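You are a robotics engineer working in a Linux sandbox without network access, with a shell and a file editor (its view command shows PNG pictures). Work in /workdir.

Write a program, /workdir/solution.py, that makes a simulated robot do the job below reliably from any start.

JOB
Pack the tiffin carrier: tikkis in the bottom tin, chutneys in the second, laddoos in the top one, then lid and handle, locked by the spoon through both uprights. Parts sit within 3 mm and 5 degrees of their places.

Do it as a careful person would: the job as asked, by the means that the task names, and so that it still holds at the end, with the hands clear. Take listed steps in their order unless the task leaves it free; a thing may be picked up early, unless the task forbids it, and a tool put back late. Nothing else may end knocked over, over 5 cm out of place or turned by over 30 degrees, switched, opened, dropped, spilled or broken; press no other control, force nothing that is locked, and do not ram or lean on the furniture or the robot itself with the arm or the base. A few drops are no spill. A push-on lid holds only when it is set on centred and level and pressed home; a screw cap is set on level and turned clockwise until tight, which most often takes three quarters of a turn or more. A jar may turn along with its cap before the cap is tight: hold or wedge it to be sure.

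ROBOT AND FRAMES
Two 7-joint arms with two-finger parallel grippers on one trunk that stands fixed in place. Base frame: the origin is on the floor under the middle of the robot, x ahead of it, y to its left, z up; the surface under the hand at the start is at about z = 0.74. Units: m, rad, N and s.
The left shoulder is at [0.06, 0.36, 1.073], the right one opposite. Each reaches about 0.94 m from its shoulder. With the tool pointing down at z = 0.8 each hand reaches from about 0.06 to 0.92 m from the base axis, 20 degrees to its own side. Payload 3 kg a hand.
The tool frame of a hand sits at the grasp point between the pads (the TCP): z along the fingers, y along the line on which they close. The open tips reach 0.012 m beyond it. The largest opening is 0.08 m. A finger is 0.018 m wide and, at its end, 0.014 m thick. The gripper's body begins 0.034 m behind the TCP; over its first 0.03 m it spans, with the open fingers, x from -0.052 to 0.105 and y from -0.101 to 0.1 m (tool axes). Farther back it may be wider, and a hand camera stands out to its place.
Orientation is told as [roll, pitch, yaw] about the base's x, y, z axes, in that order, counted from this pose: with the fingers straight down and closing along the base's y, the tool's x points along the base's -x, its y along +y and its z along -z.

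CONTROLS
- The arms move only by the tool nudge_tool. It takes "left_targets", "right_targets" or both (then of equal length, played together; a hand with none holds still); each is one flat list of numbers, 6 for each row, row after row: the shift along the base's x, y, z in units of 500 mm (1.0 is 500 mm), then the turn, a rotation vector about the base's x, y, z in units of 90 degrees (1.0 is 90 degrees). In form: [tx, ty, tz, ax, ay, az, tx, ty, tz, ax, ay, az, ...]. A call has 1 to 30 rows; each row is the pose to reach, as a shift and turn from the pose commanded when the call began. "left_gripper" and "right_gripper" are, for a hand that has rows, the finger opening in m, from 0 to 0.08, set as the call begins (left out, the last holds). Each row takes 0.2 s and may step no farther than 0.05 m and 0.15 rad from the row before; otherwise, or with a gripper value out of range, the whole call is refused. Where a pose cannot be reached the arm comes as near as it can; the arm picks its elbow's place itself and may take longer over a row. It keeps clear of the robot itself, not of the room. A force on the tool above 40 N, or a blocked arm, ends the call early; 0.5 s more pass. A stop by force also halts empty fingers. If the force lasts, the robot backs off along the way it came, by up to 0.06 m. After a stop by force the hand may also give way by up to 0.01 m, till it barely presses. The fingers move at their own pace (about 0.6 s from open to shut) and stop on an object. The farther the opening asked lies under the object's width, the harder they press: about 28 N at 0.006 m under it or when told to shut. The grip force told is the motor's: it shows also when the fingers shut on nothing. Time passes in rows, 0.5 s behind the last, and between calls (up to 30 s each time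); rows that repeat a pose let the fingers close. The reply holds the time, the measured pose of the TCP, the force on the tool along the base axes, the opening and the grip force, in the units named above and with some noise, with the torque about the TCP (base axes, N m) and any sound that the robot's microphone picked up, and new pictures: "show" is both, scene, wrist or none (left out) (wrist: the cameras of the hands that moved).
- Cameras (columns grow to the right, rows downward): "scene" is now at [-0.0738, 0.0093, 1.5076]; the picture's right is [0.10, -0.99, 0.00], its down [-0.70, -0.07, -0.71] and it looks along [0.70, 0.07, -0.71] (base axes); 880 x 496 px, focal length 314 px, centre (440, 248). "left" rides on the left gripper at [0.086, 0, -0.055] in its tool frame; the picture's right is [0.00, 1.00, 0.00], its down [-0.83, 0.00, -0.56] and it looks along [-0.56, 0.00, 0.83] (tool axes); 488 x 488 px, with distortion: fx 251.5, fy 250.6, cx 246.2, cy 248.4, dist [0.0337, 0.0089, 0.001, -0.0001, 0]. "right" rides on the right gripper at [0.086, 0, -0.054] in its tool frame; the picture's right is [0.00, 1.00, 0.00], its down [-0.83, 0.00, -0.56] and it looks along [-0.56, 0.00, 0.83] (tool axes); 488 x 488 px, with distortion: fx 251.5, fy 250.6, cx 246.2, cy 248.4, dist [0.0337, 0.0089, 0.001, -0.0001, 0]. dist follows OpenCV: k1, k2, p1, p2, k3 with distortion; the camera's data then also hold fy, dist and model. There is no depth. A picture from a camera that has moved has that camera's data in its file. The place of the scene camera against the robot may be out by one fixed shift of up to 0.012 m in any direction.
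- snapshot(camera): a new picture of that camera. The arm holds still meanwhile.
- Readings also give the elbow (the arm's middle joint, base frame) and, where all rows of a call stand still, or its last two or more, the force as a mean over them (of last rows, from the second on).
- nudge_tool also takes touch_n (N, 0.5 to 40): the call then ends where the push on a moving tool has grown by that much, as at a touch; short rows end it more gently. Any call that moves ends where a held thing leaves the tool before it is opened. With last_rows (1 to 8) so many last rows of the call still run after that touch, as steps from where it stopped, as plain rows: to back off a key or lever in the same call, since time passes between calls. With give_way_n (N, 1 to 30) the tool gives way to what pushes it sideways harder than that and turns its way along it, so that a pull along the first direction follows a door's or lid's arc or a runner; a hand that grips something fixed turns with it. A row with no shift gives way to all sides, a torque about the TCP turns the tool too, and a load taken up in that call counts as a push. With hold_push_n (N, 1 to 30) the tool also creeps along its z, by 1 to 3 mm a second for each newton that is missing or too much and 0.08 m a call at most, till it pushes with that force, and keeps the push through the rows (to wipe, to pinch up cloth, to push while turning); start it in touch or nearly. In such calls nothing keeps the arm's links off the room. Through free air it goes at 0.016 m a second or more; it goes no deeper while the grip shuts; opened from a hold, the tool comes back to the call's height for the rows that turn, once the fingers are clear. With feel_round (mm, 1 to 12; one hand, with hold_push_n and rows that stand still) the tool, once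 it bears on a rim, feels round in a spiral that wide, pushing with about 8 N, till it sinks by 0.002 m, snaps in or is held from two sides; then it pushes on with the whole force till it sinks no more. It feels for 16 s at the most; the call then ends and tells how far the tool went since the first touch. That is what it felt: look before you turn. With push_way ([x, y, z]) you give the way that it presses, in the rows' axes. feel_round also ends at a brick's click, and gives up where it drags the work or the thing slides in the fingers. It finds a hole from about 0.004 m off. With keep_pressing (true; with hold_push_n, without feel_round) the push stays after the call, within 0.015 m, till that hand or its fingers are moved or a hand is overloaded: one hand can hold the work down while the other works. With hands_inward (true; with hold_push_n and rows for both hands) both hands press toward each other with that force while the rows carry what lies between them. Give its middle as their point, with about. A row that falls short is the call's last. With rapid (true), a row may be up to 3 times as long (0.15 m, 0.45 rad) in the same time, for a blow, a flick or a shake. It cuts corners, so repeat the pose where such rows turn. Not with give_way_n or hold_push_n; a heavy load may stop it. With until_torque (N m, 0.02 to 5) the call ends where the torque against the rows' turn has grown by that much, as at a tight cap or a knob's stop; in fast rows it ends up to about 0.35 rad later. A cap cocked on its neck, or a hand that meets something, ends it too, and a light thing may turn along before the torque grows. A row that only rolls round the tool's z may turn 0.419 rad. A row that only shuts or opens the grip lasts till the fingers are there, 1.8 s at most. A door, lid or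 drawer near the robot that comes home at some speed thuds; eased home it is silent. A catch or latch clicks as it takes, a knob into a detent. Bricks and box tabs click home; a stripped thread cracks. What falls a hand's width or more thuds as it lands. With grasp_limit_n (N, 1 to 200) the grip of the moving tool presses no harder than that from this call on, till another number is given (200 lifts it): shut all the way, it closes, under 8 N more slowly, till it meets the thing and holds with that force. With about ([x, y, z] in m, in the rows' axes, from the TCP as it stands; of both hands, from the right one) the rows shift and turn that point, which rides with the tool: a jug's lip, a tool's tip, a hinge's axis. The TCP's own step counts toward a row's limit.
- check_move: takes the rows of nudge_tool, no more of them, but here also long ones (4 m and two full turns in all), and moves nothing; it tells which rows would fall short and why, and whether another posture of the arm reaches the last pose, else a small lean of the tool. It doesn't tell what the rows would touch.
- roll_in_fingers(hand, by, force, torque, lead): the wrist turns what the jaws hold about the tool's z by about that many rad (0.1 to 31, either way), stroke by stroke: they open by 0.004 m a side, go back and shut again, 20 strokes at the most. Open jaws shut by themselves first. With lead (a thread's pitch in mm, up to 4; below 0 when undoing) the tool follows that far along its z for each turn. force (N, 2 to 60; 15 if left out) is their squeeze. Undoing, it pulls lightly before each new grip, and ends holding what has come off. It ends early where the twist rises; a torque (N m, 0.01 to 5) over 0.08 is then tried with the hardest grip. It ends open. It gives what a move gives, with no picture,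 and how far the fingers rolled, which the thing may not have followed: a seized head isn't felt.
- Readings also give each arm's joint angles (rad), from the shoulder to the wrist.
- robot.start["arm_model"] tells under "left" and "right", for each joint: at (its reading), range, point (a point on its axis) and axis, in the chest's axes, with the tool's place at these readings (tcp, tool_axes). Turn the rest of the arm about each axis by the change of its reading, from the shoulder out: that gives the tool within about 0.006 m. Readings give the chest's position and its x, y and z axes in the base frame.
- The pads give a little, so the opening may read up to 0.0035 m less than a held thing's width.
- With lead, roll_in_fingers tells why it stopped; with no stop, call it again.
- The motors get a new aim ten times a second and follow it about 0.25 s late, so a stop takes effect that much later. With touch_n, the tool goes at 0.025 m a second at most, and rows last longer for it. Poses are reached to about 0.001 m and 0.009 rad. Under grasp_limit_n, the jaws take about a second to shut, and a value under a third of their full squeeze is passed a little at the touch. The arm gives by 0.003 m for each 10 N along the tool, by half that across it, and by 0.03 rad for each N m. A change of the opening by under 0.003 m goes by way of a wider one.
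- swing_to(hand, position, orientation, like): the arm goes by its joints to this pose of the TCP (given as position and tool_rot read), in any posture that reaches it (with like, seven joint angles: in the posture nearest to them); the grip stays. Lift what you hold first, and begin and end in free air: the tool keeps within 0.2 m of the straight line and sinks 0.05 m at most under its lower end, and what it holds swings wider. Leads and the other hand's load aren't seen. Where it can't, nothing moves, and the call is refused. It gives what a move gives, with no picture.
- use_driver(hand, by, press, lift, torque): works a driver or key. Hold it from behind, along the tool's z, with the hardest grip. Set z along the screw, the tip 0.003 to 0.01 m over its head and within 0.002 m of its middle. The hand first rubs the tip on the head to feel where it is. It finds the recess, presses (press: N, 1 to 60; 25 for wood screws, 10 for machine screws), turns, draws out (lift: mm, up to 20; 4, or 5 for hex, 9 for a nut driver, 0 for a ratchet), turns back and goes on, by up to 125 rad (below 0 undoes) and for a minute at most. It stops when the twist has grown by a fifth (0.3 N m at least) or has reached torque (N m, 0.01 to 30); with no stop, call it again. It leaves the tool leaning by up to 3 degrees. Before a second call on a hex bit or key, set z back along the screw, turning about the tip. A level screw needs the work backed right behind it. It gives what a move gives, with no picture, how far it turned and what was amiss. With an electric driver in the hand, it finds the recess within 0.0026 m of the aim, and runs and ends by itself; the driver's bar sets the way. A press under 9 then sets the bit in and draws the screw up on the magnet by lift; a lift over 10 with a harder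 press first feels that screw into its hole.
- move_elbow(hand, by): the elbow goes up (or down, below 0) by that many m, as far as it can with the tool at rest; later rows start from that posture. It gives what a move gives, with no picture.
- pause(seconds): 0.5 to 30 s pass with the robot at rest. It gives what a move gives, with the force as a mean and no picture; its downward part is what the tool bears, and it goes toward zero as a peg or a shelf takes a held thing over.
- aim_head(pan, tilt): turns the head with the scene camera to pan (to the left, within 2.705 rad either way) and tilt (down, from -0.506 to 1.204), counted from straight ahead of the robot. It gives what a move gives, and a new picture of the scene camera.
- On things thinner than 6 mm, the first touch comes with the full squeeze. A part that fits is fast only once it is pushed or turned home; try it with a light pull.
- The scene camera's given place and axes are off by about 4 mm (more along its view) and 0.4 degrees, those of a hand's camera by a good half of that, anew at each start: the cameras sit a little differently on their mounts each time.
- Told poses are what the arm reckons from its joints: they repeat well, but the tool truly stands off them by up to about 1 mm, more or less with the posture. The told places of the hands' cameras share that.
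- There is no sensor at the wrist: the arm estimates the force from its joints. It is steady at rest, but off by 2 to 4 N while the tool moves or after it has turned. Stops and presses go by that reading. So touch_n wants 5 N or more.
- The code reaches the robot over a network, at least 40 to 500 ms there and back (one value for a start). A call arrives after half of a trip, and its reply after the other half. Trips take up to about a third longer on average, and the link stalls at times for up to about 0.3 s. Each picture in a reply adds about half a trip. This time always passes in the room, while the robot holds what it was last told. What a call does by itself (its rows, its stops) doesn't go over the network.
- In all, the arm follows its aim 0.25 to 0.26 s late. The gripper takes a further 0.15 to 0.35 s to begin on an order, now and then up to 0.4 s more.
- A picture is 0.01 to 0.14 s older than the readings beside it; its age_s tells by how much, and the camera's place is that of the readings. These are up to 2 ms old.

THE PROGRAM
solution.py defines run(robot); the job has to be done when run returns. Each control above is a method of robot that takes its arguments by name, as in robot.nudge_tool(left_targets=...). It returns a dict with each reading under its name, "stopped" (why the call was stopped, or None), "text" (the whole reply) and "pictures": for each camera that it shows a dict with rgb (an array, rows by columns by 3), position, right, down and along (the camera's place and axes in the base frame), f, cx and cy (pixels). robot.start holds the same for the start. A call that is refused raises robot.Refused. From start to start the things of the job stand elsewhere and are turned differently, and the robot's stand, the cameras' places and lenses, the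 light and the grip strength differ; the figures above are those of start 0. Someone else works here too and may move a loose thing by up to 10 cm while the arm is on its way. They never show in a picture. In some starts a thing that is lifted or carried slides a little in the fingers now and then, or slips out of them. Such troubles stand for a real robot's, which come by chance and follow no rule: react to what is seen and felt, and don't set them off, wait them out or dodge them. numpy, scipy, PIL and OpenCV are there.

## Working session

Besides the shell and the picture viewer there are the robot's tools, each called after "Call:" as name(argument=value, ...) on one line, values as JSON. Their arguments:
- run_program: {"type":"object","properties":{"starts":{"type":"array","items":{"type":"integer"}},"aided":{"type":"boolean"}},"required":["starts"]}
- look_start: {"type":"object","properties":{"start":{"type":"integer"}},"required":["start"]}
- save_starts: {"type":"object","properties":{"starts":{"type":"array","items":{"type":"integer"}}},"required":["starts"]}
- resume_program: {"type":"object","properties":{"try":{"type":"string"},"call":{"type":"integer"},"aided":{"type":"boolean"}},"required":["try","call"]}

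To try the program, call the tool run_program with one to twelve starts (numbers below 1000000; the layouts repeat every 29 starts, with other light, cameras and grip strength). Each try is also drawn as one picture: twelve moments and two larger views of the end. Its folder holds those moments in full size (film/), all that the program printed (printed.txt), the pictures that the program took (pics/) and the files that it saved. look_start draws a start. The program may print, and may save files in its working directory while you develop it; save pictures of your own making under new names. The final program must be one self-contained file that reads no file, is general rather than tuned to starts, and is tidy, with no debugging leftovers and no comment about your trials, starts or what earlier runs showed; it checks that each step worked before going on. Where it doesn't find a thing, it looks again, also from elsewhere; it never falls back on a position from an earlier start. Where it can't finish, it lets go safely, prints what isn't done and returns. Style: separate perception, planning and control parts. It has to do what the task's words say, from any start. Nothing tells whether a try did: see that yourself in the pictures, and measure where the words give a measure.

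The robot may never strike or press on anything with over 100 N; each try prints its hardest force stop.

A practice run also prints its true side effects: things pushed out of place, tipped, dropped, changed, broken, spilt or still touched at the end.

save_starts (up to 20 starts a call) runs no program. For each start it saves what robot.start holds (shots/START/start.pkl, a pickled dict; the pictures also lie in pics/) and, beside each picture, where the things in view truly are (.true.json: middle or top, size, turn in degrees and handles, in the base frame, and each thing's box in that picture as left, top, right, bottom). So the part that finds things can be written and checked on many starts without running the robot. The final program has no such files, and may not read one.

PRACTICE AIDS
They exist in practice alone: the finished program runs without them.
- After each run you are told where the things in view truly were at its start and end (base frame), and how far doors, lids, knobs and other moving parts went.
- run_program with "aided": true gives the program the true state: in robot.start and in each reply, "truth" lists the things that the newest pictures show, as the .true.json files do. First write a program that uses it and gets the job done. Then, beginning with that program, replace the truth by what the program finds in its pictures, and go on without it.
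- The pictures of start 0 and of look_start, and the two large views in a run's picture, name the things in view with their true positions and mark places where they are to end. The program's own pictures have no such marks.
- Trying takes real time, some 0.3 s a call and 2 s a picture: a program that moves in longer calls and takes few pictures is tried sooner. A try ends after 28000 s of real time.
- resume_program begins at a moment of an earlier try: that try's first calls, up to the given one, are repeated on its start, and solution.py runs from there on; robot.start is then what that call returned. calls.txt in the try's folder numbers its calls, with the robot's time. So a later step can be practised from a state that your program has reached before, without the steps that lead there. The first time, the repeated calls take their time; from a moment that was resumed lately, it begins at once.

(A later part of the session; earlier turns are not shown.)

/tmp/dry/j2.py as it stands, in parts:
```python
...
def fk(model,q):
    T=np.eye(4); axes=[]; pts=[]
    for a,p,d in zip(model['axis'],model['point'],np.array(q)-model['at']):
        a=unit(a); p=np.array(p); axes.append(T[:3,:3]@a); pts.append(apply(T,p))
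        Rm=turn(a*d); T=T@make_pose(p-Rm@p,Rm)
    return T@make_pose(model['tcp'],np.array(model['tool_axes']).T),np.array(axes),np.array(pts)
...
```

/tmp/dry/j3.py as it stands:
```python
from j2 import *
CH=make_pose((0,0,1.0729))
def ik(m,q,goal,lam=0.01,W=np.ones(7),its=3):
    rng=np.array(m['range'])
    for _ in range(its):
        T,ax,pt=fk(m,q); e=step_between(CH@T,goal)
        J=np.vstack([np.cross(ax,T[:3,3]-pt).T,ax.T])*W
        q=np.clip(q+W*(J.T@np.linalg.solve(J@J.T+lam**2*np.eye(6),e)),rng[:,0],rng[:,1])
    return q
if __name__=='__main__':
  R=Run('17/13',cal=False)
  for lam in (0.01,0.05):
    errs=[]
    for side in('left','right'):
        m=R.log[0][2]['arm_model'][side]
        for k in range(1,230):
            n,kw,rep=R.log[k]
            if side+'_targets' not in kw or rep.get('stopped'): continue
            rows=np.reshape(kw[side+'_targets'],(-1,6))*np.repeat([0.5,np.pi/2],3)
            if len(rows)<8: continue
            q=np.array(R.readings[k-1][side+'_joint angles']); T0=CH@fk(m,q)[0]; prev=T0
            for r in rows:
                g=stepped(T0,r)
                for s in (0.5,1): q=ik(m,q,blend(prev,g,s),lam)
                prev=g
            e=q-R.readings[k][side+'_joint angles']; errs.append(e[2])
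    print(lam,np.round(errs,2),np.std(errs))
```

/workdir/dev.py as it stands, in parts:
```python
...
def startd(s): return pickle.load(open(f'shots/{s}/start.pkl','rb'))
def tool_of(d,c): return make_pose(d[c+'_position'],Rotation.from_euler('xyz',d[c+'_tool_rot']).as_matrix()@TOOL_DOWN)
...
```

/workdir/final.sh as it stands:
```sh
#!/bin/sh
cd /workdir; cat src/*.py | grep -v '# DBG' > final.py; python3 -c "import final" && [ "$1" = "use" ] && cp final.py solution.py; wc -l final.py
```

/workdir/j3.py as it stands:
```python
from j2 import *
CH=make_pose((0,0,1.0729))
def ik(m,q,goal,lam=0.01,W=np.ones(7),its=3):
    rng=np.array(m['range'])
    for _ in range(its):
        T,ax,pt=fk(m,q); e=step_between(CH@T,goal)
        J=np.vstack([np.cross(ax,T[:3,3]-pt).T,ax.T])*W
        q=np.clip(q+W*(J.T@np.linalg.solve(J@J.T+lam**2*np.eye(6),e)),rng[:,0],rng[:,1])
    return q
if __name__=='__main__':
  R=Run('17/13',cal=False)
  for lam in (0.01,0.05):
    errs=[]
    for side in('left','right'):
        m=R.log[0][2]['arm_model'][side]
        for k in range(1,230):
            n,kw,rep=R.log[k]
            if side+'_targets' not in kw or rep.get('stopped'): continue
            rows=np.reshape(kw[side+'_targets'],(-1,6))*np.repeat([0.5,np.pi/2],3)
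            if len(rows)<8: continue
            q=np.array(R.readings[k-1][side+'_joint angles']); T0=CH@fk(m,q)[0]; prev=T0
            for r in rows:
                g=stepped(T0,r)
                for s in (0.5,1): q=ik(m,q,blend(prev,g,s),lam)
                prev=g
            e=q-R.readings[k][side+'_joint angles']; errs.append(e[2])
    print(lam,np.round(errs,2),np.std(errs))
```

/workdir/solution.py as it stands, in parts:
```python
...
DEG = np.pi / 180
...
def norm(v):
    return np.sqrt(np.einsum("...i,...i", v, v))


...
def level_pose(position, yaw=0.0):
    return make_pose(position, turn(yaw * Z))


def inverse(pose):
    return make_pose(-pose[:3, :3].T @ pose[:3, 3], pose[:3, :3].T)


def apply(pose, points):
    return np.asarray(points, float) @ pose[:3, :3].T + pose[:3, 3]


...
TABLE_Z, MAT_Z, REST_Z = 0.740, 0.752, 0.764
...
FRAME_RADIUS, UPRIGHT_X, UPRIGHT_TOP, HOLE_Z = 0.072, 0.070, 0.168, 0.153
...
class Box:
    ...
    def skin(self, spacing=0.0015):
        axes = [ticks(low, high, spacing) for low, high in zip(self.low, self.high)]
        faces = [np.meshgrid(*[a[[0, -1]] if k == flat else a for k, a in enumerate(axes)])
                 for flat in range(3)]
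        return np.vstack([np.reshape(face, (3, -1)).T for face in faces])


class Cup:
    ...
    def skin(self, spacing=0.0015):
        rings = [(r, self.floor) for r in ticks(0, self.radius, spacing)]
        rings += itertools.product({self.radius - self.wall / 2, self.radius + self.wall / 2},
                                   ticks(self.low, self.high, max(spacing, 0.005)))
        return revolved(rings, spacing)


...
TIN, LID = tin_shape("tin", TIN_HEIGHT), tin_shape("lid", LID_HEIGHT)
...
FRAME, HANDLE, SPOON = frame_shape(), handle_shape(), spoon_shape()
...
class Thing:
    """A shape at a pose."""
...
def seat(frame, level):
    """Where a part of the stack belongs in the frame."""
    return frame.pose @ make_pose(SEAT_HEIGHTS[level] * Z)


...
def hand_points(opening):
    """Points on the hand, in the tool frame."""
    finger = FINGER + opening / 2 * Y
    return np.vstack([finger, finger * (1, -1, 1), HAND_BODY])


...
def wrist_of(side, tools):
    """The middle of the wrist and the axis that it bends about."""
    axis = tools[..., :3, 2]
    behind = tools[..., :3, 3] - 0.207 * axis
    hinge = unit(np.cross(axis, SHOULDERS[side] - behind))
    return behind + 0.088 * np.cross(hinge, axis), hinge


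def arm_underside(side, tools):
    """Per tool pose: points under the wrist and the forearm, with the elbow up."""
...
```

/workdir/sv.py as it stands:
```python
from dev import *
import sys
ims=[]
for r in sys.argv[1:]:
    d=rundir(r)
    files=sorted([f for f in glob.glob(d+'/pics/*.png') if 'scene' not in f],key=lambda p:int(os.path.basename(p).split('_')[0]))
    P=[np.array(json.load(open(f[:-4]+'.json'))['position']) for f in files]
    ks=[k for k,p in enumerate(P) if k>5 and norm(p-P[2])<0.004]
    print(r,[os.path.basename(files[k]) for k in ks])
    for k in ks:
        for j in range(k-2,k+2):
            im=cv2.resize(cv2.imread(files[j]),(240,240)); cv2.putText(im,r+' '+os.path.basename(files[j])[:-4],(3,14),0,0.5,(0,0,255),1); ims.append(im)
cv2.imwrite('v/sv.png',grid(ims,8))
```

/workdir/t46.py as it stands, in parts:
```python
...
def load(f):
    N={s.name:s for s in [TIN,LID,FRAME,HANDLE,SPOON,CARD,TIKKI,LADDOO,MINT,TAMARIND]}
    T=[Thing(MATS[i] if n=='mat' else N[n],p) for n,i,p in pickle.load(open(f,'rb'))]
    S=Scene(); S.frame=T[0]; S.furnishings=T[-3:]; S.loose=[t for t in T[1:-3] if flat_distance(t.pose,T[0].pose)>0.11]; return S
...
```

Call:
resume_program(try="054_start911", call=187)

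```text
start 911: the program ran to its end; ended at 423 s after 2 calls; force stops 0; side effects: tiffin mint is still touched; picture: runs/055_start911/film.png
truly, at the start (base frame, m): tiffin frame middle [0.686, 0.027, 0.824], turned 97.0 degrees; tiffin tin middle [0.631, 0.205, 0.776], turned -91.0 degrees; tiffin tin middle [0.648, 0.39, 0.776], turned 126.0 degrees; tiffin tin middle [0.796, 0.202, 0.776], turned -91.0 degrees; shallow tiffin lid middle [0.845, 0.43, 0.761], turned 54.0 degrees; fried tikki middle [0.559, -0.039, 0.748], turned 23.0 degrees; laddoo middle [0.668, -0.146, 0.768], turned -90.0 degrees; fried tikki middle [0.541, -0.228, 0.755], turned 18.0 degrees; laddoo middle [0.672, -0.21, 0.768], turned -33.0 degrees; fried tikki middle [0.595, -0.298, 0.76], turned 10.0 degrees; laddoo middle [0.668, -0.298, 0.768], turned -90.0 degrees; fried tikki middle [0.561, -0.368, 0.76], turned 19.0 degrees; laddoo middle [0.668, -0.374, 0.768], turned -90.0 degrees; mint chutney middle [0.747, -0.132, 0.768], turned -90.0 degrees; tamarind chutney middle [0.865, -0.047, 0.756], turned -134.0 degrees; carrying handle middle [0.75, -0.305, 0.787], turned -90.0 degrees
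truly, at the end (base frame, m): tiffin frame middle [0.689, 0.027, 0.824], turned 99.0 degrees; tiffin tin middle [0.691, 0.026, 0.809], turned -136.0 degrees; tiffin tin middle [0.691, 0.026, 0.767], turned 62.0 degrees; tiffin tin middle [0.796, 0.202, 0.776], turned -91.0 degrees; shallow tiffin lid middle [0.845, 0.43, 0.761], turned 54.0 degrees; fried tikki middle [0.711, 0.054, 0.754], turned 80.0 degrees; laddoo middle [0.668, -0.146, 0.768], turned -90.0 degrees; fried tikki middle [0.72, 0.007, 0.754], turned -39.0 degrees; laddoo middle [0.672, -0.21, 0.768], turned -33.0 degrees; fried tikki middle [0.673, -0.001, 0.754], turned 61.0 degrees; laddoo middle [0.668, -0.298, 0.768], turned -90.0 degrees; laddoo middle [0.668, -0.374, 0.768], turned -90.0 degrees; mint chutney middle [0.723, -0.186, 0.768], turned -90.0 degrees; tamarind chutney middle [0.594, -0.13, 0.768], turned -26.0 degrees; carrying handle middle [0.75, -0.305, 0.787], turned -90.0 degrees; locking spoon middle [0.825, -0.304, 0.763], turned -90.0 degrees
clock: 422.5
left_position: [0.7449, -0.1306, 0.7991]
left_tool_rot: [0.0, 0.311, 2.648]
left_force: [-0.4, 1.0, 1.5]
left_wrist_torque: [-0.35, -0.05, -0.02]
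left_width: 0.0657
left_finger_force: 0.0
left_joint angles: [0.38, 1.302, 0.499, 0.853, -0.677, 0.796, -2.759]
left_elbow: [0.3459, 0.203, 1.0868]
left joints allow a turn about the tool's z of: [0.873, -5.236]
stopped in row 8 (left hand): the force on the tool changed by as much as was asked; the commanded pose now lies on the row's line, as far along as the tool got
```

```bash
cd /workdir; cp final_v5.py solution.py; cat m1.txt m2.txt; cat > w3.py <<'E'
from dev import *
from j3 import ik,fk,CH
import pickle
s=pickle.load(open(glob.glob('runs/055_*/state.pkl')[0],'rb')); side='left'
m=startd(1)['arm_model'][side]
F,ax,pt=fk(m,np.array(s[side+'_joint angles'])); T=tool_of(s,side)
W=apply(CH,pt[5])
print('real wrist',W.round(3),'hinge',ax[5].round(2),'forearm axis',ax[4].round(2))
w,h=wrist_of(side,T[None]); print('model',w.round(3),h.round(2))
fr=level_pose((0.686,0.027,TABLE_Z),97*DEG)
U=arm_underside(side,T[None])[0]; H=apply(T,hand_points(s[side+'_width']))
f=-ax[4]; h=ax[5]; n=np.cross(f,h)
for sg in(-1,1):
    L=apply(fr,(sg*UPRIGHT_X,0,UPRIGHT_TOP)); k=norm(U-L).argmin()
    print('top',L.round(3),'in tool',apply(inverse(T),L).round(3),'hand dist',norm(H-L).min().round(3),'underside',(U[k]-L).round(3),'forearm frame',((L-W)@np.array([f,h,n]).T).round(3))
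for l in (0,1):
    sk=Thing(TIN,seat(Thing(FRAME,fr),l)).skin(); print('tin',cKDTree(H).query(sk)[0].min())
E
python3 w3.py
```

```text
054/926 [(0, 0.711, -0.22), (1, 0.714, 0.344)] [[0.7, 0.55], [0.72, 0.6]] 27
054/923 [(0, 0.711, -0.178), (1, 0.71, 0.418)] [[0.68, 0.5], [0.76, 0.56]] 26
054/911 [(0, 0.713, -0.263), (1, 0.716, 0.283)] [[0.59, 0.55], [0.63, 0.6]] 24
051/892 [(0, 0.712, -0.172), (1, 0.722, 0.4)] [[0.71, 0.55], [0.76, 0.61]] 26
051/886 [(0, 0.719, -0.175), (1, 0.719, 0.404)] [[0.61, 0.51], [0.63, 0.57]] 27
051/881 [(0, 0.712, -0.211), (1, 0.702, 0.348)] [[0.62, 0.56], [0.67, 0.59]] 23
050/876 [(0, 0.712, -0.237), (1, 0.698, 0.334)] [[0.71, 0.6], [0.72, 0.63]] 29
050/874 [(0, 0.699, -0.178), (1, 0.715, 0.394)] [[0.57, 0.47], [0.61, 0.53]] 24
050/872 [(0, 0.761, -0.162), (1, 0.763, 0.398)] [[0.61, 0.48], [0.68, 0.56]] 25
049/896 [(0, 0.707, -0.169), (1, 0.715, 0.387)] [[0.62, 0.46], [0.71, 0.53]] 25
049/888 [(0, 0.714, -0.162), (1, 0.707, 0.39)] [[0.61, 0.43], [0.69, 0.48]] 25
049/878 [(0, 0.713, -0.061), (1, 0.698, 0.497)] [[0.66, 0.48], [0.73, 0.54]] 22
048/891 [(0, 0.709, -0.113), (1, 0.719, 0.444)] [[0.7, 0.48], [0.71, 0.56]] 22
048/885 [(0, 0.712, -0.061), (1, 0.71, 0.48)] [[0.71, 0.46], [0.74, 0.53]] 25
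048/880 [(0, 0.713, -0.061), (1, 0.707, 0.476)] [[0.65, 0.74], [0.59, 0.68]] 24
045/608 [(0, 0.728, -0.164), (1, 0.722, 0.395)] [[0.66, 0.49], [0.72, 0.56]] 22
054/924 [(0, 0.713, -0.161), (1, 0.695, 0.389)] [[0.51, 0.41], [0.55, 0.49]] 27
054/922 [(0, 0.713, -0.262), (1, 0.689, 0.294)] [[0.59, 0.56], [0.52, 0.57]] 24
054/882 [(0, 0.712, -0.264), (1, 0.713, 0.28)] [[0.68, 0.63], [0.7, 0.68]] 23
051/890 [(0, 0.702, -0.224), (1, 0.697, 0.343)] [[0.63, 0.54], [0.75, 0.58]] 28
051/882 [(0, 0.713, -0.264), (1, 0.713, 0.281)] [[0.68, 0.63], [0.71, 0.69]] 27
051/879 [(0, 0.719, -0.162), (1, 0.719, 0.397)] [[0.68, 0.48], [0.71, 0.54]] 24
050/875 [(0, 0.71, -0.221), (1, 0.712, 0.332)] [[0.64, 0.61], [0.68, 0.64]] 29
050/873 [(0, 0.713, -0.162), (1, 0.714, 0.394)] [[0.67, 0.5], [0.68, 0.58]] 26
050/870 [(0, 0.709, -0.288), (1, 0.715, 0.286)] [[0.64, 0.55], [0.66, 0.61]] 24
049/889 [(0, 0.749, -0.109), (1, 0.715, 0.437)] [[0.65, 0.49], [0.71, 0.54]] 24
049/883 [(0, 0.709, -0.271), (1, 0.721, 0.284)] [[0.63, 0.52], [0.55, 0.51]] 24
049/871 [(0, 0.722, -0.124), (1, 0.709, 0.435)] [[0.7, 0.55], [0.78, 0.65]] 21
048/887 [(0, 0.716, -0.068), (1, 0.71, 0.508)] [[0.72, 0.51], [0.78, 0.58]] 22
048/884 [(0, 0.737, -0.132), (1, 0.725, 0.447)] [[0.57, 0.53], [0.62, 0.59]] 23
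048/877 [(0, 0.714, -0.17), (1, 0.7, 0.423)] [[0.59, 0.56], [0.7, 0.6]] 27
045/601 [(0, 0.708, -0.114), (1, 0.719, 0.443)] [[0.69, 0.45], [0.7, 0.53]] 21
real wrist [ 0.637 -0.034  0.972] hinge [0.75 0.65 0.11] forearm axis [-0.62  0.64  0.46]
model [[ 0.622 -0.05   0.97 ]] [[0.59 0.8  0.05]]
top [ 0.695 -0.042  0.908] in tool [-0.049 -0.054 -0.13 ] hand dist 0.026 underside [-0.036  0.008  0.007] forearm frame [ 0.07   0.03  -0.039]
top [0.677 0.096 0.908] in tool [-0.126 -0.168 -0.155] hand dist 0.127 underside [-0.012 -0.054  0.01 ] forearm frame [-0.029  0.108 -0.101]
tin 0.04944612673475997
tin 0.026550751081604977
```

```bash
cd /workdir; ./final.sh use; cp final.py final_v6.py; grep -n '.\{101,\}\|DBG' final.py; diff final.py final_v5.py | grep -c '^[<>]'
```

```text
2575 final.py
39
```

Call:
run_program(starts=[951,927,909,913,920,916])

```text
start 951: the program ran to its end; ended at 1095 s after 521 calls; force stops 0; side effects: none; picture: runs/056_start951/film.png
truly, at the start (base frame, m): tiffin frame middle [0.738, 0.039, 0.824], turned 84.0 degrees; tiffin tin middle [0.606, 0.215, 0.776], turned -90.0 degrees; tiffin tin middle [0.607, 0.38, 0.776], turned -90.0 degrees; tiffin tin middle [0.771, 0.214, 0.776], turned -90.0 degrees; shallow tiffin lid middle [0.792, 0.444, 0.761], turned -96.0 degrees; fried tikki middle [0.595, -0.146, 0.76], turned -90.0 degrees; laddoo middle [0.668, -0.146, 0.768], turned -90.0 degrees; fried tikki middle [0.563, -0.226, 0.76], turned 96.0 degrees; laddoo middle [0.668, -0.222, 0.768], turned -90.0 degrees; fried tikki middle [0.542, -0.303, 0.755], turned 4.0 degrees; laddoo middle [0.668, -0.298, 0.768], turned -90.0 degrees; fried tikki middle [0.569, -0.38, 0.76], turned 50.0 degrees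; laddoo middle [0.674, -0.362, 0.768], turned -19.0 degrees; mint chutney middle [0.752, -0.176, 0.768], turned 148.0 degrees; tamarind chutney middle [0.852, -0.085, 0.765], turned -178.0 degrees; carrying handle middle [0.75, -0.305, 0.787], turned -90.0 degrees
truly, at the end (base frame, m): tiffin frame middle [0.658, 0.037, 0.824], turned 87.0 degrees; tiffin tin middle [0.659, 0.037, 0.767], turned -151.0 degrees; tiffin tin middle [0.659, 0.036, 0.851], turned -161.0 degrees; tiffin tin middle [0.66, 0.036, 0.809], turned -154.0 degrees; shallow tiffin lid middle [0.658, 0.036, 0.878], turned -150.0 degrees; carrying handle middle [0.658, 0.038, 0.91], turned -93.0 degrees; locking spoon middle [0.657, 0.013, 0.889], turned -93.0 degrees; tin board middle [0.689, 0.297, 0.746], turned -90.0 degrees; food board middle [0.715, -0.26, 0.752], turned -90.0 degrees
Trouble: the frame is not where it was
Trouble: the right arm was stopped in row 5 (right hand): the held thing left the tool; the commanded pose is now the measured one
Trouble: the left arm was stopped in row 15 (left hand): the held thing left the tool; the commanded pose is now the measured one
The carrier is packed and locked.

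start 927: the program ran to its end; ended at 909 s after 444 calls; force stops 0; side effects: none; picture: runs/056_start927/film.png
truly, at the start (base frame, m): tiffin frame middle [0.604, 0.128, 0.824], turned -104.0 degrees; tiffin tin middle [0.638, 0.318, 0.776], turned -91.0 degrees; tiffin tin middle [0.643, 0.553, 0.776], turned 84.0 degrees; tiffin tin middle [0.803, 0.314, 0.776], turned -91.0 degrees; shallow tiffin lid middle [0.85, 0.486, 0.761], turned -106.0 degrees; fried tikki middle [0.614, -0.021, 0.76], turned -59.0 degrees; laddoo middle [0.693, -0.008, 0.768], turned -12.0 degrees; fried tikki middle [0.584, -0.136, 0.76], turned -59.0 degrees; laddoo middle [0.683, -0.125, 0.768], turned -89.0 degrees; fried tikki middle [0.612, -0.203, 0.76], turned 11.0 degrees; laddoo middle [0.685, -0.201, 0.768], turned -89.0 degrees; fried tikki middle [0.594, -0.283, 0.76], turned 165.0 degrees; laddoo middle [0.686, -0.277, 0.768], turned -89.0 degrees; mint chutney middle [0.776, -0.01, 0.768], turned 1.0 degrees; tamarind chutney middle [0.873, -0.039, 0.768], turned -172.0 degrees; carrying handle middle [0.767, -0.207, 0.787], turned -89.0 degrees
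truly, at the end (base frame, m): tiffin frame middle [0.604, 0.128, 0.824], turned -104.0 degrees; tiffin tin middle [0.605, 0.129, 0.851], turned -130.0 degrees; tiffin tin middle [0.605, 0.129, 0.767], turned -25.0 degrees; tiffin tin middle [0.605, 0.129, 0.809], turned -169.0 degrees; shallow tiffin lid middle [0.605, 0.129, 0.878], turned -91.0 degrees; carrying handle middle [0.605, 0.128, 0.91], turned -104.0 degrees; locking spoon middle [0.599, 0.104, 0.889], turned -104.0 degrees; food board middle [0.731, -0.163, 0.752], turned -89.0 degrees
Trouble: the right arm was stopped in row 7 (right hand): the held thing left the tool; the commanded pose is now the measured one
The carrier is packed and locked.

start 909: the program ran to its end; ended at 1068 s after 541 calls; force stops 0; side effects: none; picture: runs/056_start909/film.png
truly, at the start (base frame, m): tiffin frame middle [0.734, 0.211, 0.824], turned -85.0 degrees; tiffin tin middle [0.595, 0.387, 0.776], turned 95.0 degrees; tiffin tin middle [0.568, 0.588, 0.776], turned -140.0 degrees; tiffin tin middle [0.795, 0.4, 0.776], turned -87.0 degrees; shallow tiffin lid middle [0.794, 0.59, 0.761], turned -122.0 degrees; fried tikki middle [0.537, 0.132, 0.748], turned -75.0 degrees; laddoo middle [0.618, 0.151, 0.756], turned 172.0 degrees; fried tikki middle [0.595, -0.022, 0.76], turned -40.0 degrees; laddoo middle [0.668, -0.022, 0.768], turned -90.0 degrees; fried tikki middle [0.595, -0.098, 0.76], turned 10.0 degrees; laddoo middle [0.668, -0.098, 0.768], turned -90.0 degrees; fried tikki middle [0.549, -0.199, 0.757], turned -15.0 degrees; laddoo middle [0.668, -0.174, 0.768], turned -90.0 degrees; mint chutney middle [0.766, 0.051, 0.768], turned 3.0 degrees; tamarind chutney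 middle [0.884, 0.07, 0.764], turned 163.0 degrees; carrying handle middle [0.75, -0.105, 0.787], turned -90.0 degrees
truly, at the end (base frame, m): tiffin frame middle [0.631, 0.194, 0.824], turned -90.0 degrees; tiffin tin middle [0.632, 0.194, 0.851], turned 47.0 degrees; tiffin tin middle [0.633, 0.194, 0.767], turned 123.0 degrees; tiffin tin middle [0.632, 0.193, 0.809], turned -162.0 degrees; shallow tiffin lid middle [0.632, 0.194, 0.878], turned -142.0 degrees; carrying handle middle [0.632, 0.195, 0.91], turned -90.0 degrees; locking spoon middle [0.633, 0.17, 0.889], turned -89.0 degrees; food board middle [0.715, -0.06, 0.752], turned -90.0 degrees
Trouble: the right arm was stopped in row 8 (right hand): the held thing left the tool; the commanded pose is now the measured one
The carrier is packed and locked.

start 913: the program ran to its end; ended at 905 s after 404 calls; force stops 0; side effects: none; picture: runs/056_start913/film.png
truly, at the start (base frame, m): tiffin frame middle [0.665, 0.171, 0.824], turned -158.0 degrees; tiffin tin middle [0.641, 0.368, 0.776], turned -91.0 degrees; tiffin tin middle [0.605, 0.534, 0.776], turned 105.0 degrees; tiffin tin middle [0.86, 0.353, 0.776], turned -178.0 degrees; shallow tiffin lid middle [0.87, 0.554, 0.761], turned 107.0 degrees; fried tikki middle [0.62, -0.017, 0.76], turned -90.0 degrees; laddoo middle [0.693, -0.017, 0.768], turned -90.0 degrees; fried tikki middle [0.615, -0.083, 0.76], turned -119.0 degrees; laddoo middle [0.693, -0.093, 0.768], turned -90.0 degrees; fried tikki middle [0.621, -0.169, 0.76], turned 10.0 degrees; laddoo middle [0.688, -0.182, 0.768], turned -165.0 degrees; fried tikki middle [0.621, -0.245, 0.76], turned 60.0 degrees; laddoo middle [0.694,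 -0.245, 0.768], turned -90.0 degrees; mint chutney middle [0.779, -0.047, 0.768], turned -12.0 degrees; tamarind chutney middle [0.853, 0.11, 0.756], turned 70.0 degrees; carrying handle middle [0.776, -0.175, 0.787], turned -90.0 degrees
truly, at the end (base frame, m): tiffin frame middle [0.624, 0.119, 0.824], turned -90.0 degrees; tiffin tin middle [0.625, 0.119, 0.767], turned 177.0 degrees; tiffin tin middle [0.625, 0.119, 0.809], turned 15.0 degrees; tiffin tin middle [0.624, 0.119, 0.851], turned -169.0 degrees; shallow tiffin lid middle [0.625, 0.119, 0.878], turned 115.0 degrees; carrying handle middle [0.625, 0.119, 0.91], turned -90.0 degrees; locking spoon middle [0.624, 0.095, 0.889], turned -91.0 degrees; food board middle [0.74, -0.131, 0.752], turned -90.0 degrees
The carrier is packed and locked.

start 920: the program ran to its end; ended at 1158 s after 523 calls; force stops 0; side effects: none; picture: runs/056_start920/film.png
truly, at the start (base frame, m): tiffin frame middle [0.832, 0.174, 0.824], turned 159.0 degrees; tiffin tin middle [0.635, 0.365, 0.776], turned -91.0 degrees; tiffin tin middle [0.647, 0.57, 0.776], turned -11.0 degrees; tiffin tin middle [0.8, 0.361, 0.776], turned -91.0 degrees; shallow tiffin lid middle [0.863, 0.599, 0.761], turned 22.0 degrees; fried tikki middle [0.595, 0.118, 0.748], turned 159.0 degrees; laddoo middle [0.67, 0.031, 0.768], turned 94.0 degrees; fried tikki middle [0.535, -0.077, 0.754], turned -111.0 degrees; laddoo middle [0.663, -0.077, 0.768], turned -88.0 degrees; fried tikki middle [0.593, -0.156, 0.76], turned 12.0 degrees; laddoo middle [0.666, -0.153, 0.768], turned -88.0 degrees; fried tikki middle [0.596, -0.232, 0.76], turned 62.0 degrees; laddoo middle [0.669, -0.229, 0.768],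 turned -88.0 degrees; mint chutney middle [0.739, 0.015, 0.768], turned -88.0 degrees; tamarind chutney middle [0.877, 0.016, 0.764], turned 148.0 degrees; carrying handle middle [0.748, -0.157, 0.787], turned -88.0 degrees
truly, at the end (base frame, m): tiffin frame middle [0.616, 0.136, 0.824], turned -90.0 degrees; tiffin tin middle [0.616, 0.135, 0.851], turned -131.0 degrees; tiffin tin middle [0.616, 0.136, 0.767], turned -101.0 degrees; tiffin tin middle [0.617, 0.135, 0.809], turned -161.0 degrees; shallow tiffin lid middle [0.617, 0.135, 0.878], turned 10.0 degrees; carrying handle middle [0.617, 0.135, 0.91], turned -90.0 degrees; locking spoon middle [0.616, 0.112, 0.889], turned -91.0 degrees; food board middle [0.711, -0.114, 0.752], turned -88.0 degrees
Trouble: the tikki is not where it was
Trouble: the tikki lies amiss in the fingers
The carrier is packed and locked.

start 916: the program ran to its end; ended at 1072 s after 480 calls; force stops 0; side effects: none; picture: runs/056_start916/film.png
truly, at the start (base frame, m): tiffin frame middle [0.606, 0.223, 0.824], turned 164.0 degrees; tiffin tin middle [0.62, 0.437, 0.776], turned -97.0 degrees; tiffin tin middle [0.644, 0.649, 0.776], turned 18.0 degrees; tiffin tin middle [0.784, 0.416, 0.776], turned -97.0 degrees; shallow tiffin lid middle [0.833, 0.577, 0.761], turned 75.0 degrees; fried tikki middle [0.544, 0.089, 0.748], turned 2.0 degrees; laddoo middle [0.69, 0.059, 0.768], turned -92.0 degrees; fried tikki middle [0.607, 0.019, 0.76], turned 133.0 degrees; laddoo middle [0.677, -0.051, 0.768], turned -127.0 degrees; fried tikki middle [0.597, -0.103, 0.76], turned 8.0 degrees; laddoo middle [0.67, -0.105, 0.768], turned -92.0 degrees; fried tikki middle [0.55, -0.184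, 0.758], turned 118.0 degrees; laddoo middle [0.668, -0.181, 0.768], turned -92.0 degrees; mint chutney middle [0.769, 0.04, 0.768], turned -7.0 degrees; tamarind chutney middle [0.869, 0.068, 0.768], turned 148.0 degrees; carrying handle middle [0.752, -0.115, 0.787], turned -92.0 degrees
truly, at the end (base frame, m): tiffin frame middle [0.636, 0.186, 0.824], turned -90.0 degrees; tiffin tin middle [0.636, 0.186, 0.851], turned -154.0 degrees; tiffin tin middle [0.636, 0.186, 0.767], turned -81.0 degrees; tiffin tin middle [0.636, 0.186, 0.809], turned -172.0 degrees; shallow tiffin lid middle [0.636, 0.185, 0.878], turned 105.0 degrees; carrying handle middle [0.637, 0.186, 0.91], turned -90.0 degrees; locking spoon middle [0.637, 0.162, 0.889], turned -89.0 degrees; food board middle [0.719, -0.069, 0.752], turned -92.0 degrees
Trouble: the right arm was stopped in row 1 (right hand): the held thing left the tool; the commanded pose is now the measured one
The carrier is packed and locked.
```

```bash
cd /workdir; cat m1.txt m2.txt | wc -l; cat m1.txt m2.txt | grep -vE '\[\(0, 0\.[0-9]+, -0\.[0-9]+\), \(1, 0\.[0-9]+, 0\.[0-9]+\)\]'; python3 chk.py 056 951:0.658,0.037,87 927:0.604,0.128,76 909:0.636,0.192,90 913:0.624,0.119,90 920:0.616,0.136,90 916:0.636,0.186,90; (python3 chk.py 054 882:0.686,0.027,97 911:0.688,0.027,98 923:0.615,0.064,90 924:0.605,0.116,90 926:0.603,0.094,90 > c54.txt 2>&1 &)
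```

```text
54
951 [0.9, 0.8, 1.2, 0.2] [1.0, 0.9] [1.5, 1.6, 0.7, 0.7]
927 [0.7, 1.6, 0.5, 0.5] [0.4, 0.9] [0.6, 0.4, 1.5, 1.1]
909 [1.8, 1.1, 0.9, 0.7] [0.5, 0.6] [0.9, 0.7, 1.7, 1.0]
913 [0.4, 2.0, 1.7, 1.1] [1.0, 2.1] [0.6, 0.5, 1.7, 0.7]
920 [0.4, 1.3, 1.3, 1.0] [0.3, 1.8] [0.2, 1.4, 1.1, 0.2]
916 [1.3, 0.8, 0.7, 1.0] [0.4, 2.0] [0.9, 1.0, 0.5, 1.1]
```

Call:
run_program(starts=[907,940,914,906,918,908])

```text
start 907: the program ran to its end; ended at 960 s after 490 calls; force stops 0; side effects: none; picture: runs/057_start907/film.png
truly, at the start (base frame, m): tiffin frame middle [0.622, 0.227, 0.824], turned 12.0 degrees; tiffin tin middle [0.614, 0.418, 0.776], turned -91.0 degrees; tiffin tin middle [0.589, 0.602, 0.776], turned 12.0 degrees; tiffin tin middle [0.779, 0.415, 0.776], turned -91.0 degrees; shallow tiffin lid middle [0.789, 0.601, 0.761], turned 41.0 degrees; fried tikki middle [0.573, 0.094, 0.76], turned -17.0 degrees; laddoo middle [0.637, 0.05, 0.768], turned -28.0 degrees; fried tikki middle [0.57, 0.019, 0.76], turned -90.0 degrees; laddoo middle [0.658, -0.028, 0.768], turned 115.0 degrees; fried tikki middle [0.545, -0.103, 0.755], turned -15.0 degrees; laddoo middle [0.668, -0.098, 0.768], turned -90.0 degrees; fried tikki middle [0.59, -0.194, 0.76], turned 56.0 degrees; laddoo middle [0.668, -0.174, 0.768], turned -90.0 degrees; mint chutney middle [0.763, 0.069, 0.768], turned -176.0 degrees; tamarind chutney middle [0.859, 0.1, 0.768], turned 3.0 degrees; carrying handle middle [0.75, -0.105, 0.787], turned -90.0 degrees
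truly, at the end (base frame, m): tiffin frame middle [0.64, 0.204, 0.824], turned 90.0 degrees; tiffin tin middle [0.641, 0.204, 0.809], turned -155.0 degrees; tiffin tin middle [0.641, 0.205, 0.851], turned -75.0 degrees; tiffin tin middle [0.641, 0.205, 0.767], turned -169.0 degrees; shallow tiffin lid middle [0.64, 0.205, 0.878], turned 20.0 degrees; carrying handle middle [0.64, 0.205, 0.91], turned -90.0 degrees; locking spoon middle [0.64, 0.181, 0.889], turned -89.0 degrees; food board middle [0.715, -0.06, 0.752], turned -90.0 degrees
Trouble: the tin is not where it was
The carrier is packed and locked.

start 940: the program ran to its end; ended at 983 s after 430 calls; force stops 0; side effects: none; picture: runs/057_start940/film.png
truly, at the start (base frame, m): tiffin frame middle [0.686, 0.027, 0.824], turned 97.0 degrees; tiffin tin middle [0.631, 0.205, 0.776], turned -91.0 degrees; tiffin tin middle [0.648, 0.39, 0.776], turned 126.0 degrees; tiffin tin middle [0.796, 0.202, 0.776], turned -91.0 degrees; shallow tiffin lid middle [0.845, 0.43, 0.761], turned 54.0 degrees; fried tikki middle [0.559, -0.039, 0.748], turned 23.0 degrees; laddoo middle [0.668, -0.146, 0.768], turned -90.0 degrees; fried tikki middle [0.541, -0.228, 0.755], turned 18.0 degrees; laddoo middle [0.672, -0.21, 0.768], turned -33.0 degrees; fried tikki middle [0.595, -0.298, 0.76], turned 10.0 degrees; laddoo middle [0.668, -0.298, 0.768], turned -90.0 degrees; fried tikki middle [0.561, -0.368, 0.76], turned 19.0 degrees; laddoo middle [0.668, -0.374, 0.768], turned -90.0 degrees; mint chutney middle [0.747, -0.132, 0.768], turned -90.0 degrees; tamarind chutney middle [0.865, -0.047, 0.756], turned -134.0 degrees; carrying handle middle [0.75, -0.305, 0.787], turned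 -90.0 degrees
truly, at the end (base frame, m): tiffin frame middle [0.688, 0.027, 0.824], turned 99.0 degrees; tiffin tin middle [0.689, 0.027, 0.809], turned -134.0 degrees; tiffin tin middle [0.689, 0.026, 0.767], turned 59.0 degrees; tiffin tin middle [0.688, 0.027, 0.851], turned -86.0 degrees; shallow tiffin lid middle [0.688, 0.027, 0.878], turned 76.0 degrees; carrying handle middle [0.689, 0.027, 0.91], turned -81.0 degrees; locking spoon middle [0.692, 0.004, 0.889], turned -81.0 degrees; food board middle [0.715, -0.26, 0.752], turned -90.0 degrees; tin board middle [0.715, 0.286, 0.746], turned -91.0 degrees
The carrier is packed and locked.

start 914: the program ran to its end; ended at 903 s after 463 calls; force stops 0; side effects: none; picture: runs/057_start914/film.png
truly, at the start (base frame, m): tiffin frame middle [0.735, 0.22, 0.824], turned -90.0 degrees; tiffin tin middle [0.634, 0.394, 0.776], turned -86.0 degrees; tiffin tin middle [0.624, 0.611, 0.776], turned -162.0 degrees; tiffin tin middle [0.799, 0.406, 0.776], turned -86.0 degrees; shallow tiffin lid middle [0.818, 0.591, 0.761], turned 143.0 degrees; fried tikki middle [0.65, 0.116, 0.756], turned -84.0 degrees; laddoo middle [0.668, 0.054, 0.768], turned -90.0 degrees; fried tikki middle [0.606, 0.012, 0.76], turned -69.0 degrees; laddoo middle [0.668, -0.022, 0.768], turned -90.0 degrees; fried tikki middle [0.595, -0.098, 0.76], turned 10.0 degrees; laddoo middle [0.668, -0.098, 0.768], turned -90.0 degrees; fried tikki middle [0.6, -0.206, 0.76], turned -52.0 degrees; laddoo middle [0.668, -0.174, 0.768], turned -90.0 degrees; mint chutney middle [0.754, 0.102, 0.768], turned -159.0 degrees; tamarind chutney middle [0.867, 0.135, 0.756], turned -69.0 degrees; carrying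 handle middle [0.75, -0.105, 0.787], turned -90.0 degrees
truly, at the end (base frame, m): tiffin frame middle [0.637, 0.191, 0.824], turned -90.0 degrees; tiffin tin middle [0.638, 0.191, 0.851], turned -126.0 degrees; tiffin tin middle [0.638, 0.19, 0.767], turned 102.0 degrees; tiffin tin middle [0.638, 0.19, 0.809], turned -162.0 degrees; shallow tiffin lid middle [0.638, 0.192, 0.878], turned 148.0 degrees; carrying handle middle [0.638, 0.19, 0.91], turned -90.0 degrees; locking spoon middle [0.637, 0.167, 0.889], turned -90.0 degrees; food board middle [0.715, -0.06, 0.752], turned -90.0 degrees
Trouble: the left arm was stopped in row 11 (left hand): the held thing left the tool; the commanded pose is now the measured one
The carrier is packed and locked.

start 906: the program ran to its end; ended at 1000 s after 490 calls; force stops 0; side effects: none; picture: runs/057_start906/film.png
truly, at the start (base frame, m): tiffin frame middle [0.695, 0.161, 0.824], turned -82.0 degrees; tiffin tin middle [0.614, 0.347, 0.776], turned -93.0 degrees; tiffin tin middle [0.602, 0.608, 0.773], turned -72.0 degrees; tiffin tin middle [0.779, 0.337, 0.776], turned -93.0 degrees; shallow tiffin lid middle [0.85, 0.519, 0.761], turned 110.0 degrees; fried tikki middle [0.556, -0.026, 0.756], turned 92.0 degrees; laddoo middle [0.675, -0.053, 0.768], turned -93.0 degrees; fried tikki middle [0.575, -0.112, 0.76], turned 119.0 degrees; laddoo middle [0.671, -0.129, 0.768], turned -93.0 degrees; fried tikki middle [0.547, -0.187, 0.756], turned -128.0 degrees; laddoo middle [0.666, -0.205, 0.768], turned -93.0 degrees; fried tikki middle [0.599, -0.312, 0.76], turned -92.0 degrees; laddoo middle [0.662, -0.28, 0.768], turned -93.0 degrees; mint chutney middle [0.754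, -0.007, 0.768], turned -110.0 degrees; tamarind chutney middle [0.857, 0.04, 0.756], turned -16.0 degrees; carrying handle middle [0.747, -0.216, 0.787], turned -93.0 degrees
truly, at the end (base frame, m): tiffin frame middle [0.599, 0.098, 0.824], turned -90.0 degrees; tiffin tin middle [0.599, 0.099, 0.851], turned -139.0 degrees; tiffin tin middle [0.599, 0.099, 0.767], turned -166.0 degrees; tiffin tin middle [0.6, 0.099, 0.809], turned -166.0 degrees; shallow tiffin lid middle [0.598, 0.098, 0.878], turned 147.0 degrees; carrying handle middle [0.6, 0.098, 0.91], turned -90.0 degrees; locking spoon middle [0.599, 0.074, 0.889], turned -90.0 degrees; food board middle [0.715, -0.169, 0.752], turned -93.0 degrees
Trouble: the fingers met something on their way to the tikki
The carrier is packed and locked.

start 918: the program ran to its end; ended at 786 s after 391 calls; force stops 0; side effects: none; picture: runs/057_start918/film.png
truly, at the start (base frame, m): tiffin frame middle [0.619, 0.182, 0.824], turned 82.0 degrees; tiffin tin middle [0.632, 0.358, 0.776], turned -90.0 degrees; tiffin tin middle [0.605, 0.603, 0.775], turned -158.0 degrees; tiffin tin middle [0.797, 0.358, 0.776], turned -90.0 degrees; shallow tiffin lid middle [0.853, 0.557, 0.761], turned 145.0 degrees; fried tikki middle [0.637, 0.048, 0.76], turned 55.0 degrees; laddoo middle [0.703, 0.005, 0.768], turned -89.0 degrees; fried tikki middle [0.632, -0.072, 0.76], turned -39.0 degrees; laddoo middle [0.705, -0.071, 0.768], turned -89.0 degrees; fried tikki middle [0.598, -0.148, 0.76], turned -143.0 degrees; laddoo middle [0.706, -0.147, 0.768], turned -89.0 degrees; fried tikki middle [0.605, -0.228, 0.76], turned 141.0 degrees; laddoo middle [0.708, -0.223, 0.768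], turned -89.0 degrees; mint chutney middle [0.811, 0.012, 0.768], turned 27.0 degrees; tamarind chutney middle [0.797, 0.132, 0.756], turned -101.0 degrees; carrying handle middle [0.789, -0.152, 0.787], turned -89.0 degrees
truly, at the end (base frame, m): tiffin frame middle [0.619, 0.182, 0.824], turned 82.0 degrees; tiffin tin middle [0.618, 0.183, 0.851], turned -109.0 degrees; tiffin tin middle [0.619, 0.182, 0.767], turned 99.0 degrees; tiffin tin middle [0.618, 0.182, 0.809], turned -169.0 degrees; shallow tiffin lid middle [0.618, 0.182, 0.878], turned 141.0 degrees; carrying handle middle [0.62, 0.182, 0.91], turned -98.0 degrees; locking spoon middle [0.617, 0.159, 0.889], turned -98.0 degrees; food board middle [0.753, -0.108, 0.752], turned -89.0 degrees
The carrier is packed and locked.

start 908: the program ran to its end; ended at 1249 s after 550 calls; force stops 0; side effects: none; picture: runs/057_start908/film.png
truly, at the start (base frame, m): tiffin frame middle [0.694, 0.122, 0.824], turned -87.0 degrees; tiffin tin middle [0.634, 0.321, 0.776], turned -92.0 degrees; tiffin tin middle [0.622, 0.508, 0.776], turned 73.0 degrees; tiffin tin middle [0.799, 0.315, 0.776], turned -92.0 degrees; shallow tiffin lid middle [0.805, 0.532, 0.761], turned 97.0 degrees; fried tikki middle [0.587, 0.011, 0.757], turned -123.0 degrees; laddoo middle [0.661, -0.055, 0.768], turned 126.0 degrees; fried tikki middle [0.6, -0.125, 0.76], turned -39.0 degrees; laddoo middle [0.673, -0.124, 0.768], turned -89.0 degrees; fried tikki middle [0.556, -0.221, 0.757], turned -62.0 degrees; laddoo middle [0.681, -0.188, 0.768], turned -155.0 degrees; fried tikki middle [0.603, -0.314, 0.76], turned 127.0 degrees; laddoo middle [0.67, -0.301, 0.768], turned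 114.0 degrees; mint chutney middle [0.75, -0.032, 0.768], turned -89.0 degrees; tamarind chutney middle [0.843, -0.011, 0.768], turned 132.0 degrees; carrying handle middle [0.757, -0.205, 0.787], turned -89.0 degrees
truly, at the end (base frame, m): tiffin frame middle [0.618, 0.137, 0.824], turned -90.0 degrees; tiffin tin middle [0.618, 0.138, 0.851], turned -107.0 degrees; tiffin tin middle [0.618, 0.137, 0.767], turned -15.0 degrees; tiffin tin middle [0.618, 0.138, 0.809], turned -158.0 degrees; shallow tiffin lid middle [0.617, 0.138, 0.878], turned 52.0 degrees; carrying handle middle [0.618, 0.138, 0.91], turned -89.0 degrees; locking spoon middle [0.619, 0.114, 0.889], turned -89.0 degrees; food board middle [0.721, -0.161, 0.752], turned -89.0 degrees
Trouble: the lid is not in the fingers
Trouble: the left arm was stopped in row 9 (left hand): the held thing left the tool; the commanded pose is now the measured one
The carrier is packed and locked.
```

```bash
cd /workdir; cat c54.txt; python3 chk.py 057 907:0.64,0.204,90 940:0.688,0.027,98 914:0.637,0.191,90 906:0.599,0.098,90 918:0.619,0.182,82 908:0.618,0.137,90; python3 sv.py 056/951 056/927 056/909 056/920 056/916 057/914 057/906 057/908 >/dev/null; cmp solution.py runs/057_start908/solution.py && echo identical; grep -nE 'open\(|pickle|truth|DBG|^import|^from|print\(' solution.py; sed -n 1,8p solution.py; grep -A1 '^# =====' solution.py | grep '^# [A-Z]'
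```

```text
882 [0.3, 0.6, 0.7, 1.2] [0.9, 1.2] [0.6, 1.3, 1.5, 1.4]
911 [0.9, 1.0, 1.3, 0.3] [1.4, 1.0] [0.3, 0.8, 0.9, 1.6]
923 [1.6, 1.2, 0.7, 0.6] [1.2, 0.5] [1.3, 0.5, 1.7, 0.4]
924 [0.9, 0.5, 0.5, 1.6] [0.5, 0.7] [0.4, 1.2, 1.7, 1.0]
926 [0.9, 0.8, 0.9, 0.8] [0.5, 0.7] [0.2, 1.2, 1.3, 1.6]
907 [1.0, 0.8, 2.4, 1.7] [1.1, 2.1] [0.8, 1.0, 0.3, 0.2]
940 [0.6, 0.6, 1.0, 0.6] [0.6, 0.5] [0.8, 0.8, 1.7, 0.7]
914 [1.2, 1.3, 1.0, 1.7] [0.4, 0.4] [1.6, 2.0, 1.7, 0.4]
906 [0.2, 1.7, 1.0, 0.8] [0.4, 0.3] [0.7, 1.1, 0.3, 1.1]
918 [1.1, 1.1, 1.6, 1.7] [0.3, 0.3] [0.8, 1.1, 0.2, 1.5]
908 [0.7, 0.8, 0.4, 0.8] [0.3, 0.1] [0.2, 0.3, 0.6, 1.2]
identical
8:import copy
9:import itertools
10:from functools import partial
12:import cv2
13:import numpy as np
14:from scipy import fft, ndimage
15:from scipy.optimize import least_squares
16:from scipy.spatial import cKDTree
17:from scipy.spatial.transform import Rotation
2120:                print(f"Trouble while making safe: {trouble}")
2559:                print(f"Trouble: {trouble}")
2573:        print(f"Not done; not in place: {', '.join(left)}")
2575:        print("The carrier is packed and locked.")
"""Packs a three-tin tiffin carrier with two arms.

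The file has four parts: perception (pictures to poses), planning (poses to
reachable, collision-free hand poses), control (hand poses to robot calls) and
the job itself, which runs the steps in order and checks each of them.
Poses are 4x4 matrices in the base frame; units are m, rad and N.
"""
import copy
# Geometry
# Perception: cameras
# Perception: fitting edge models
# A set of edges is an array with a row per point: position, tangent and sign.
# Perception: calibrating a hand camera's mount
# Perception: the shapes of the things
# Food has its origin in its middle, everything else in the middle of its
# Perception: finding the things
# Planning: room and reach
# Planning: grips
# Planning: places
# Control
# Control: looking, taking and putting down
# The job
```

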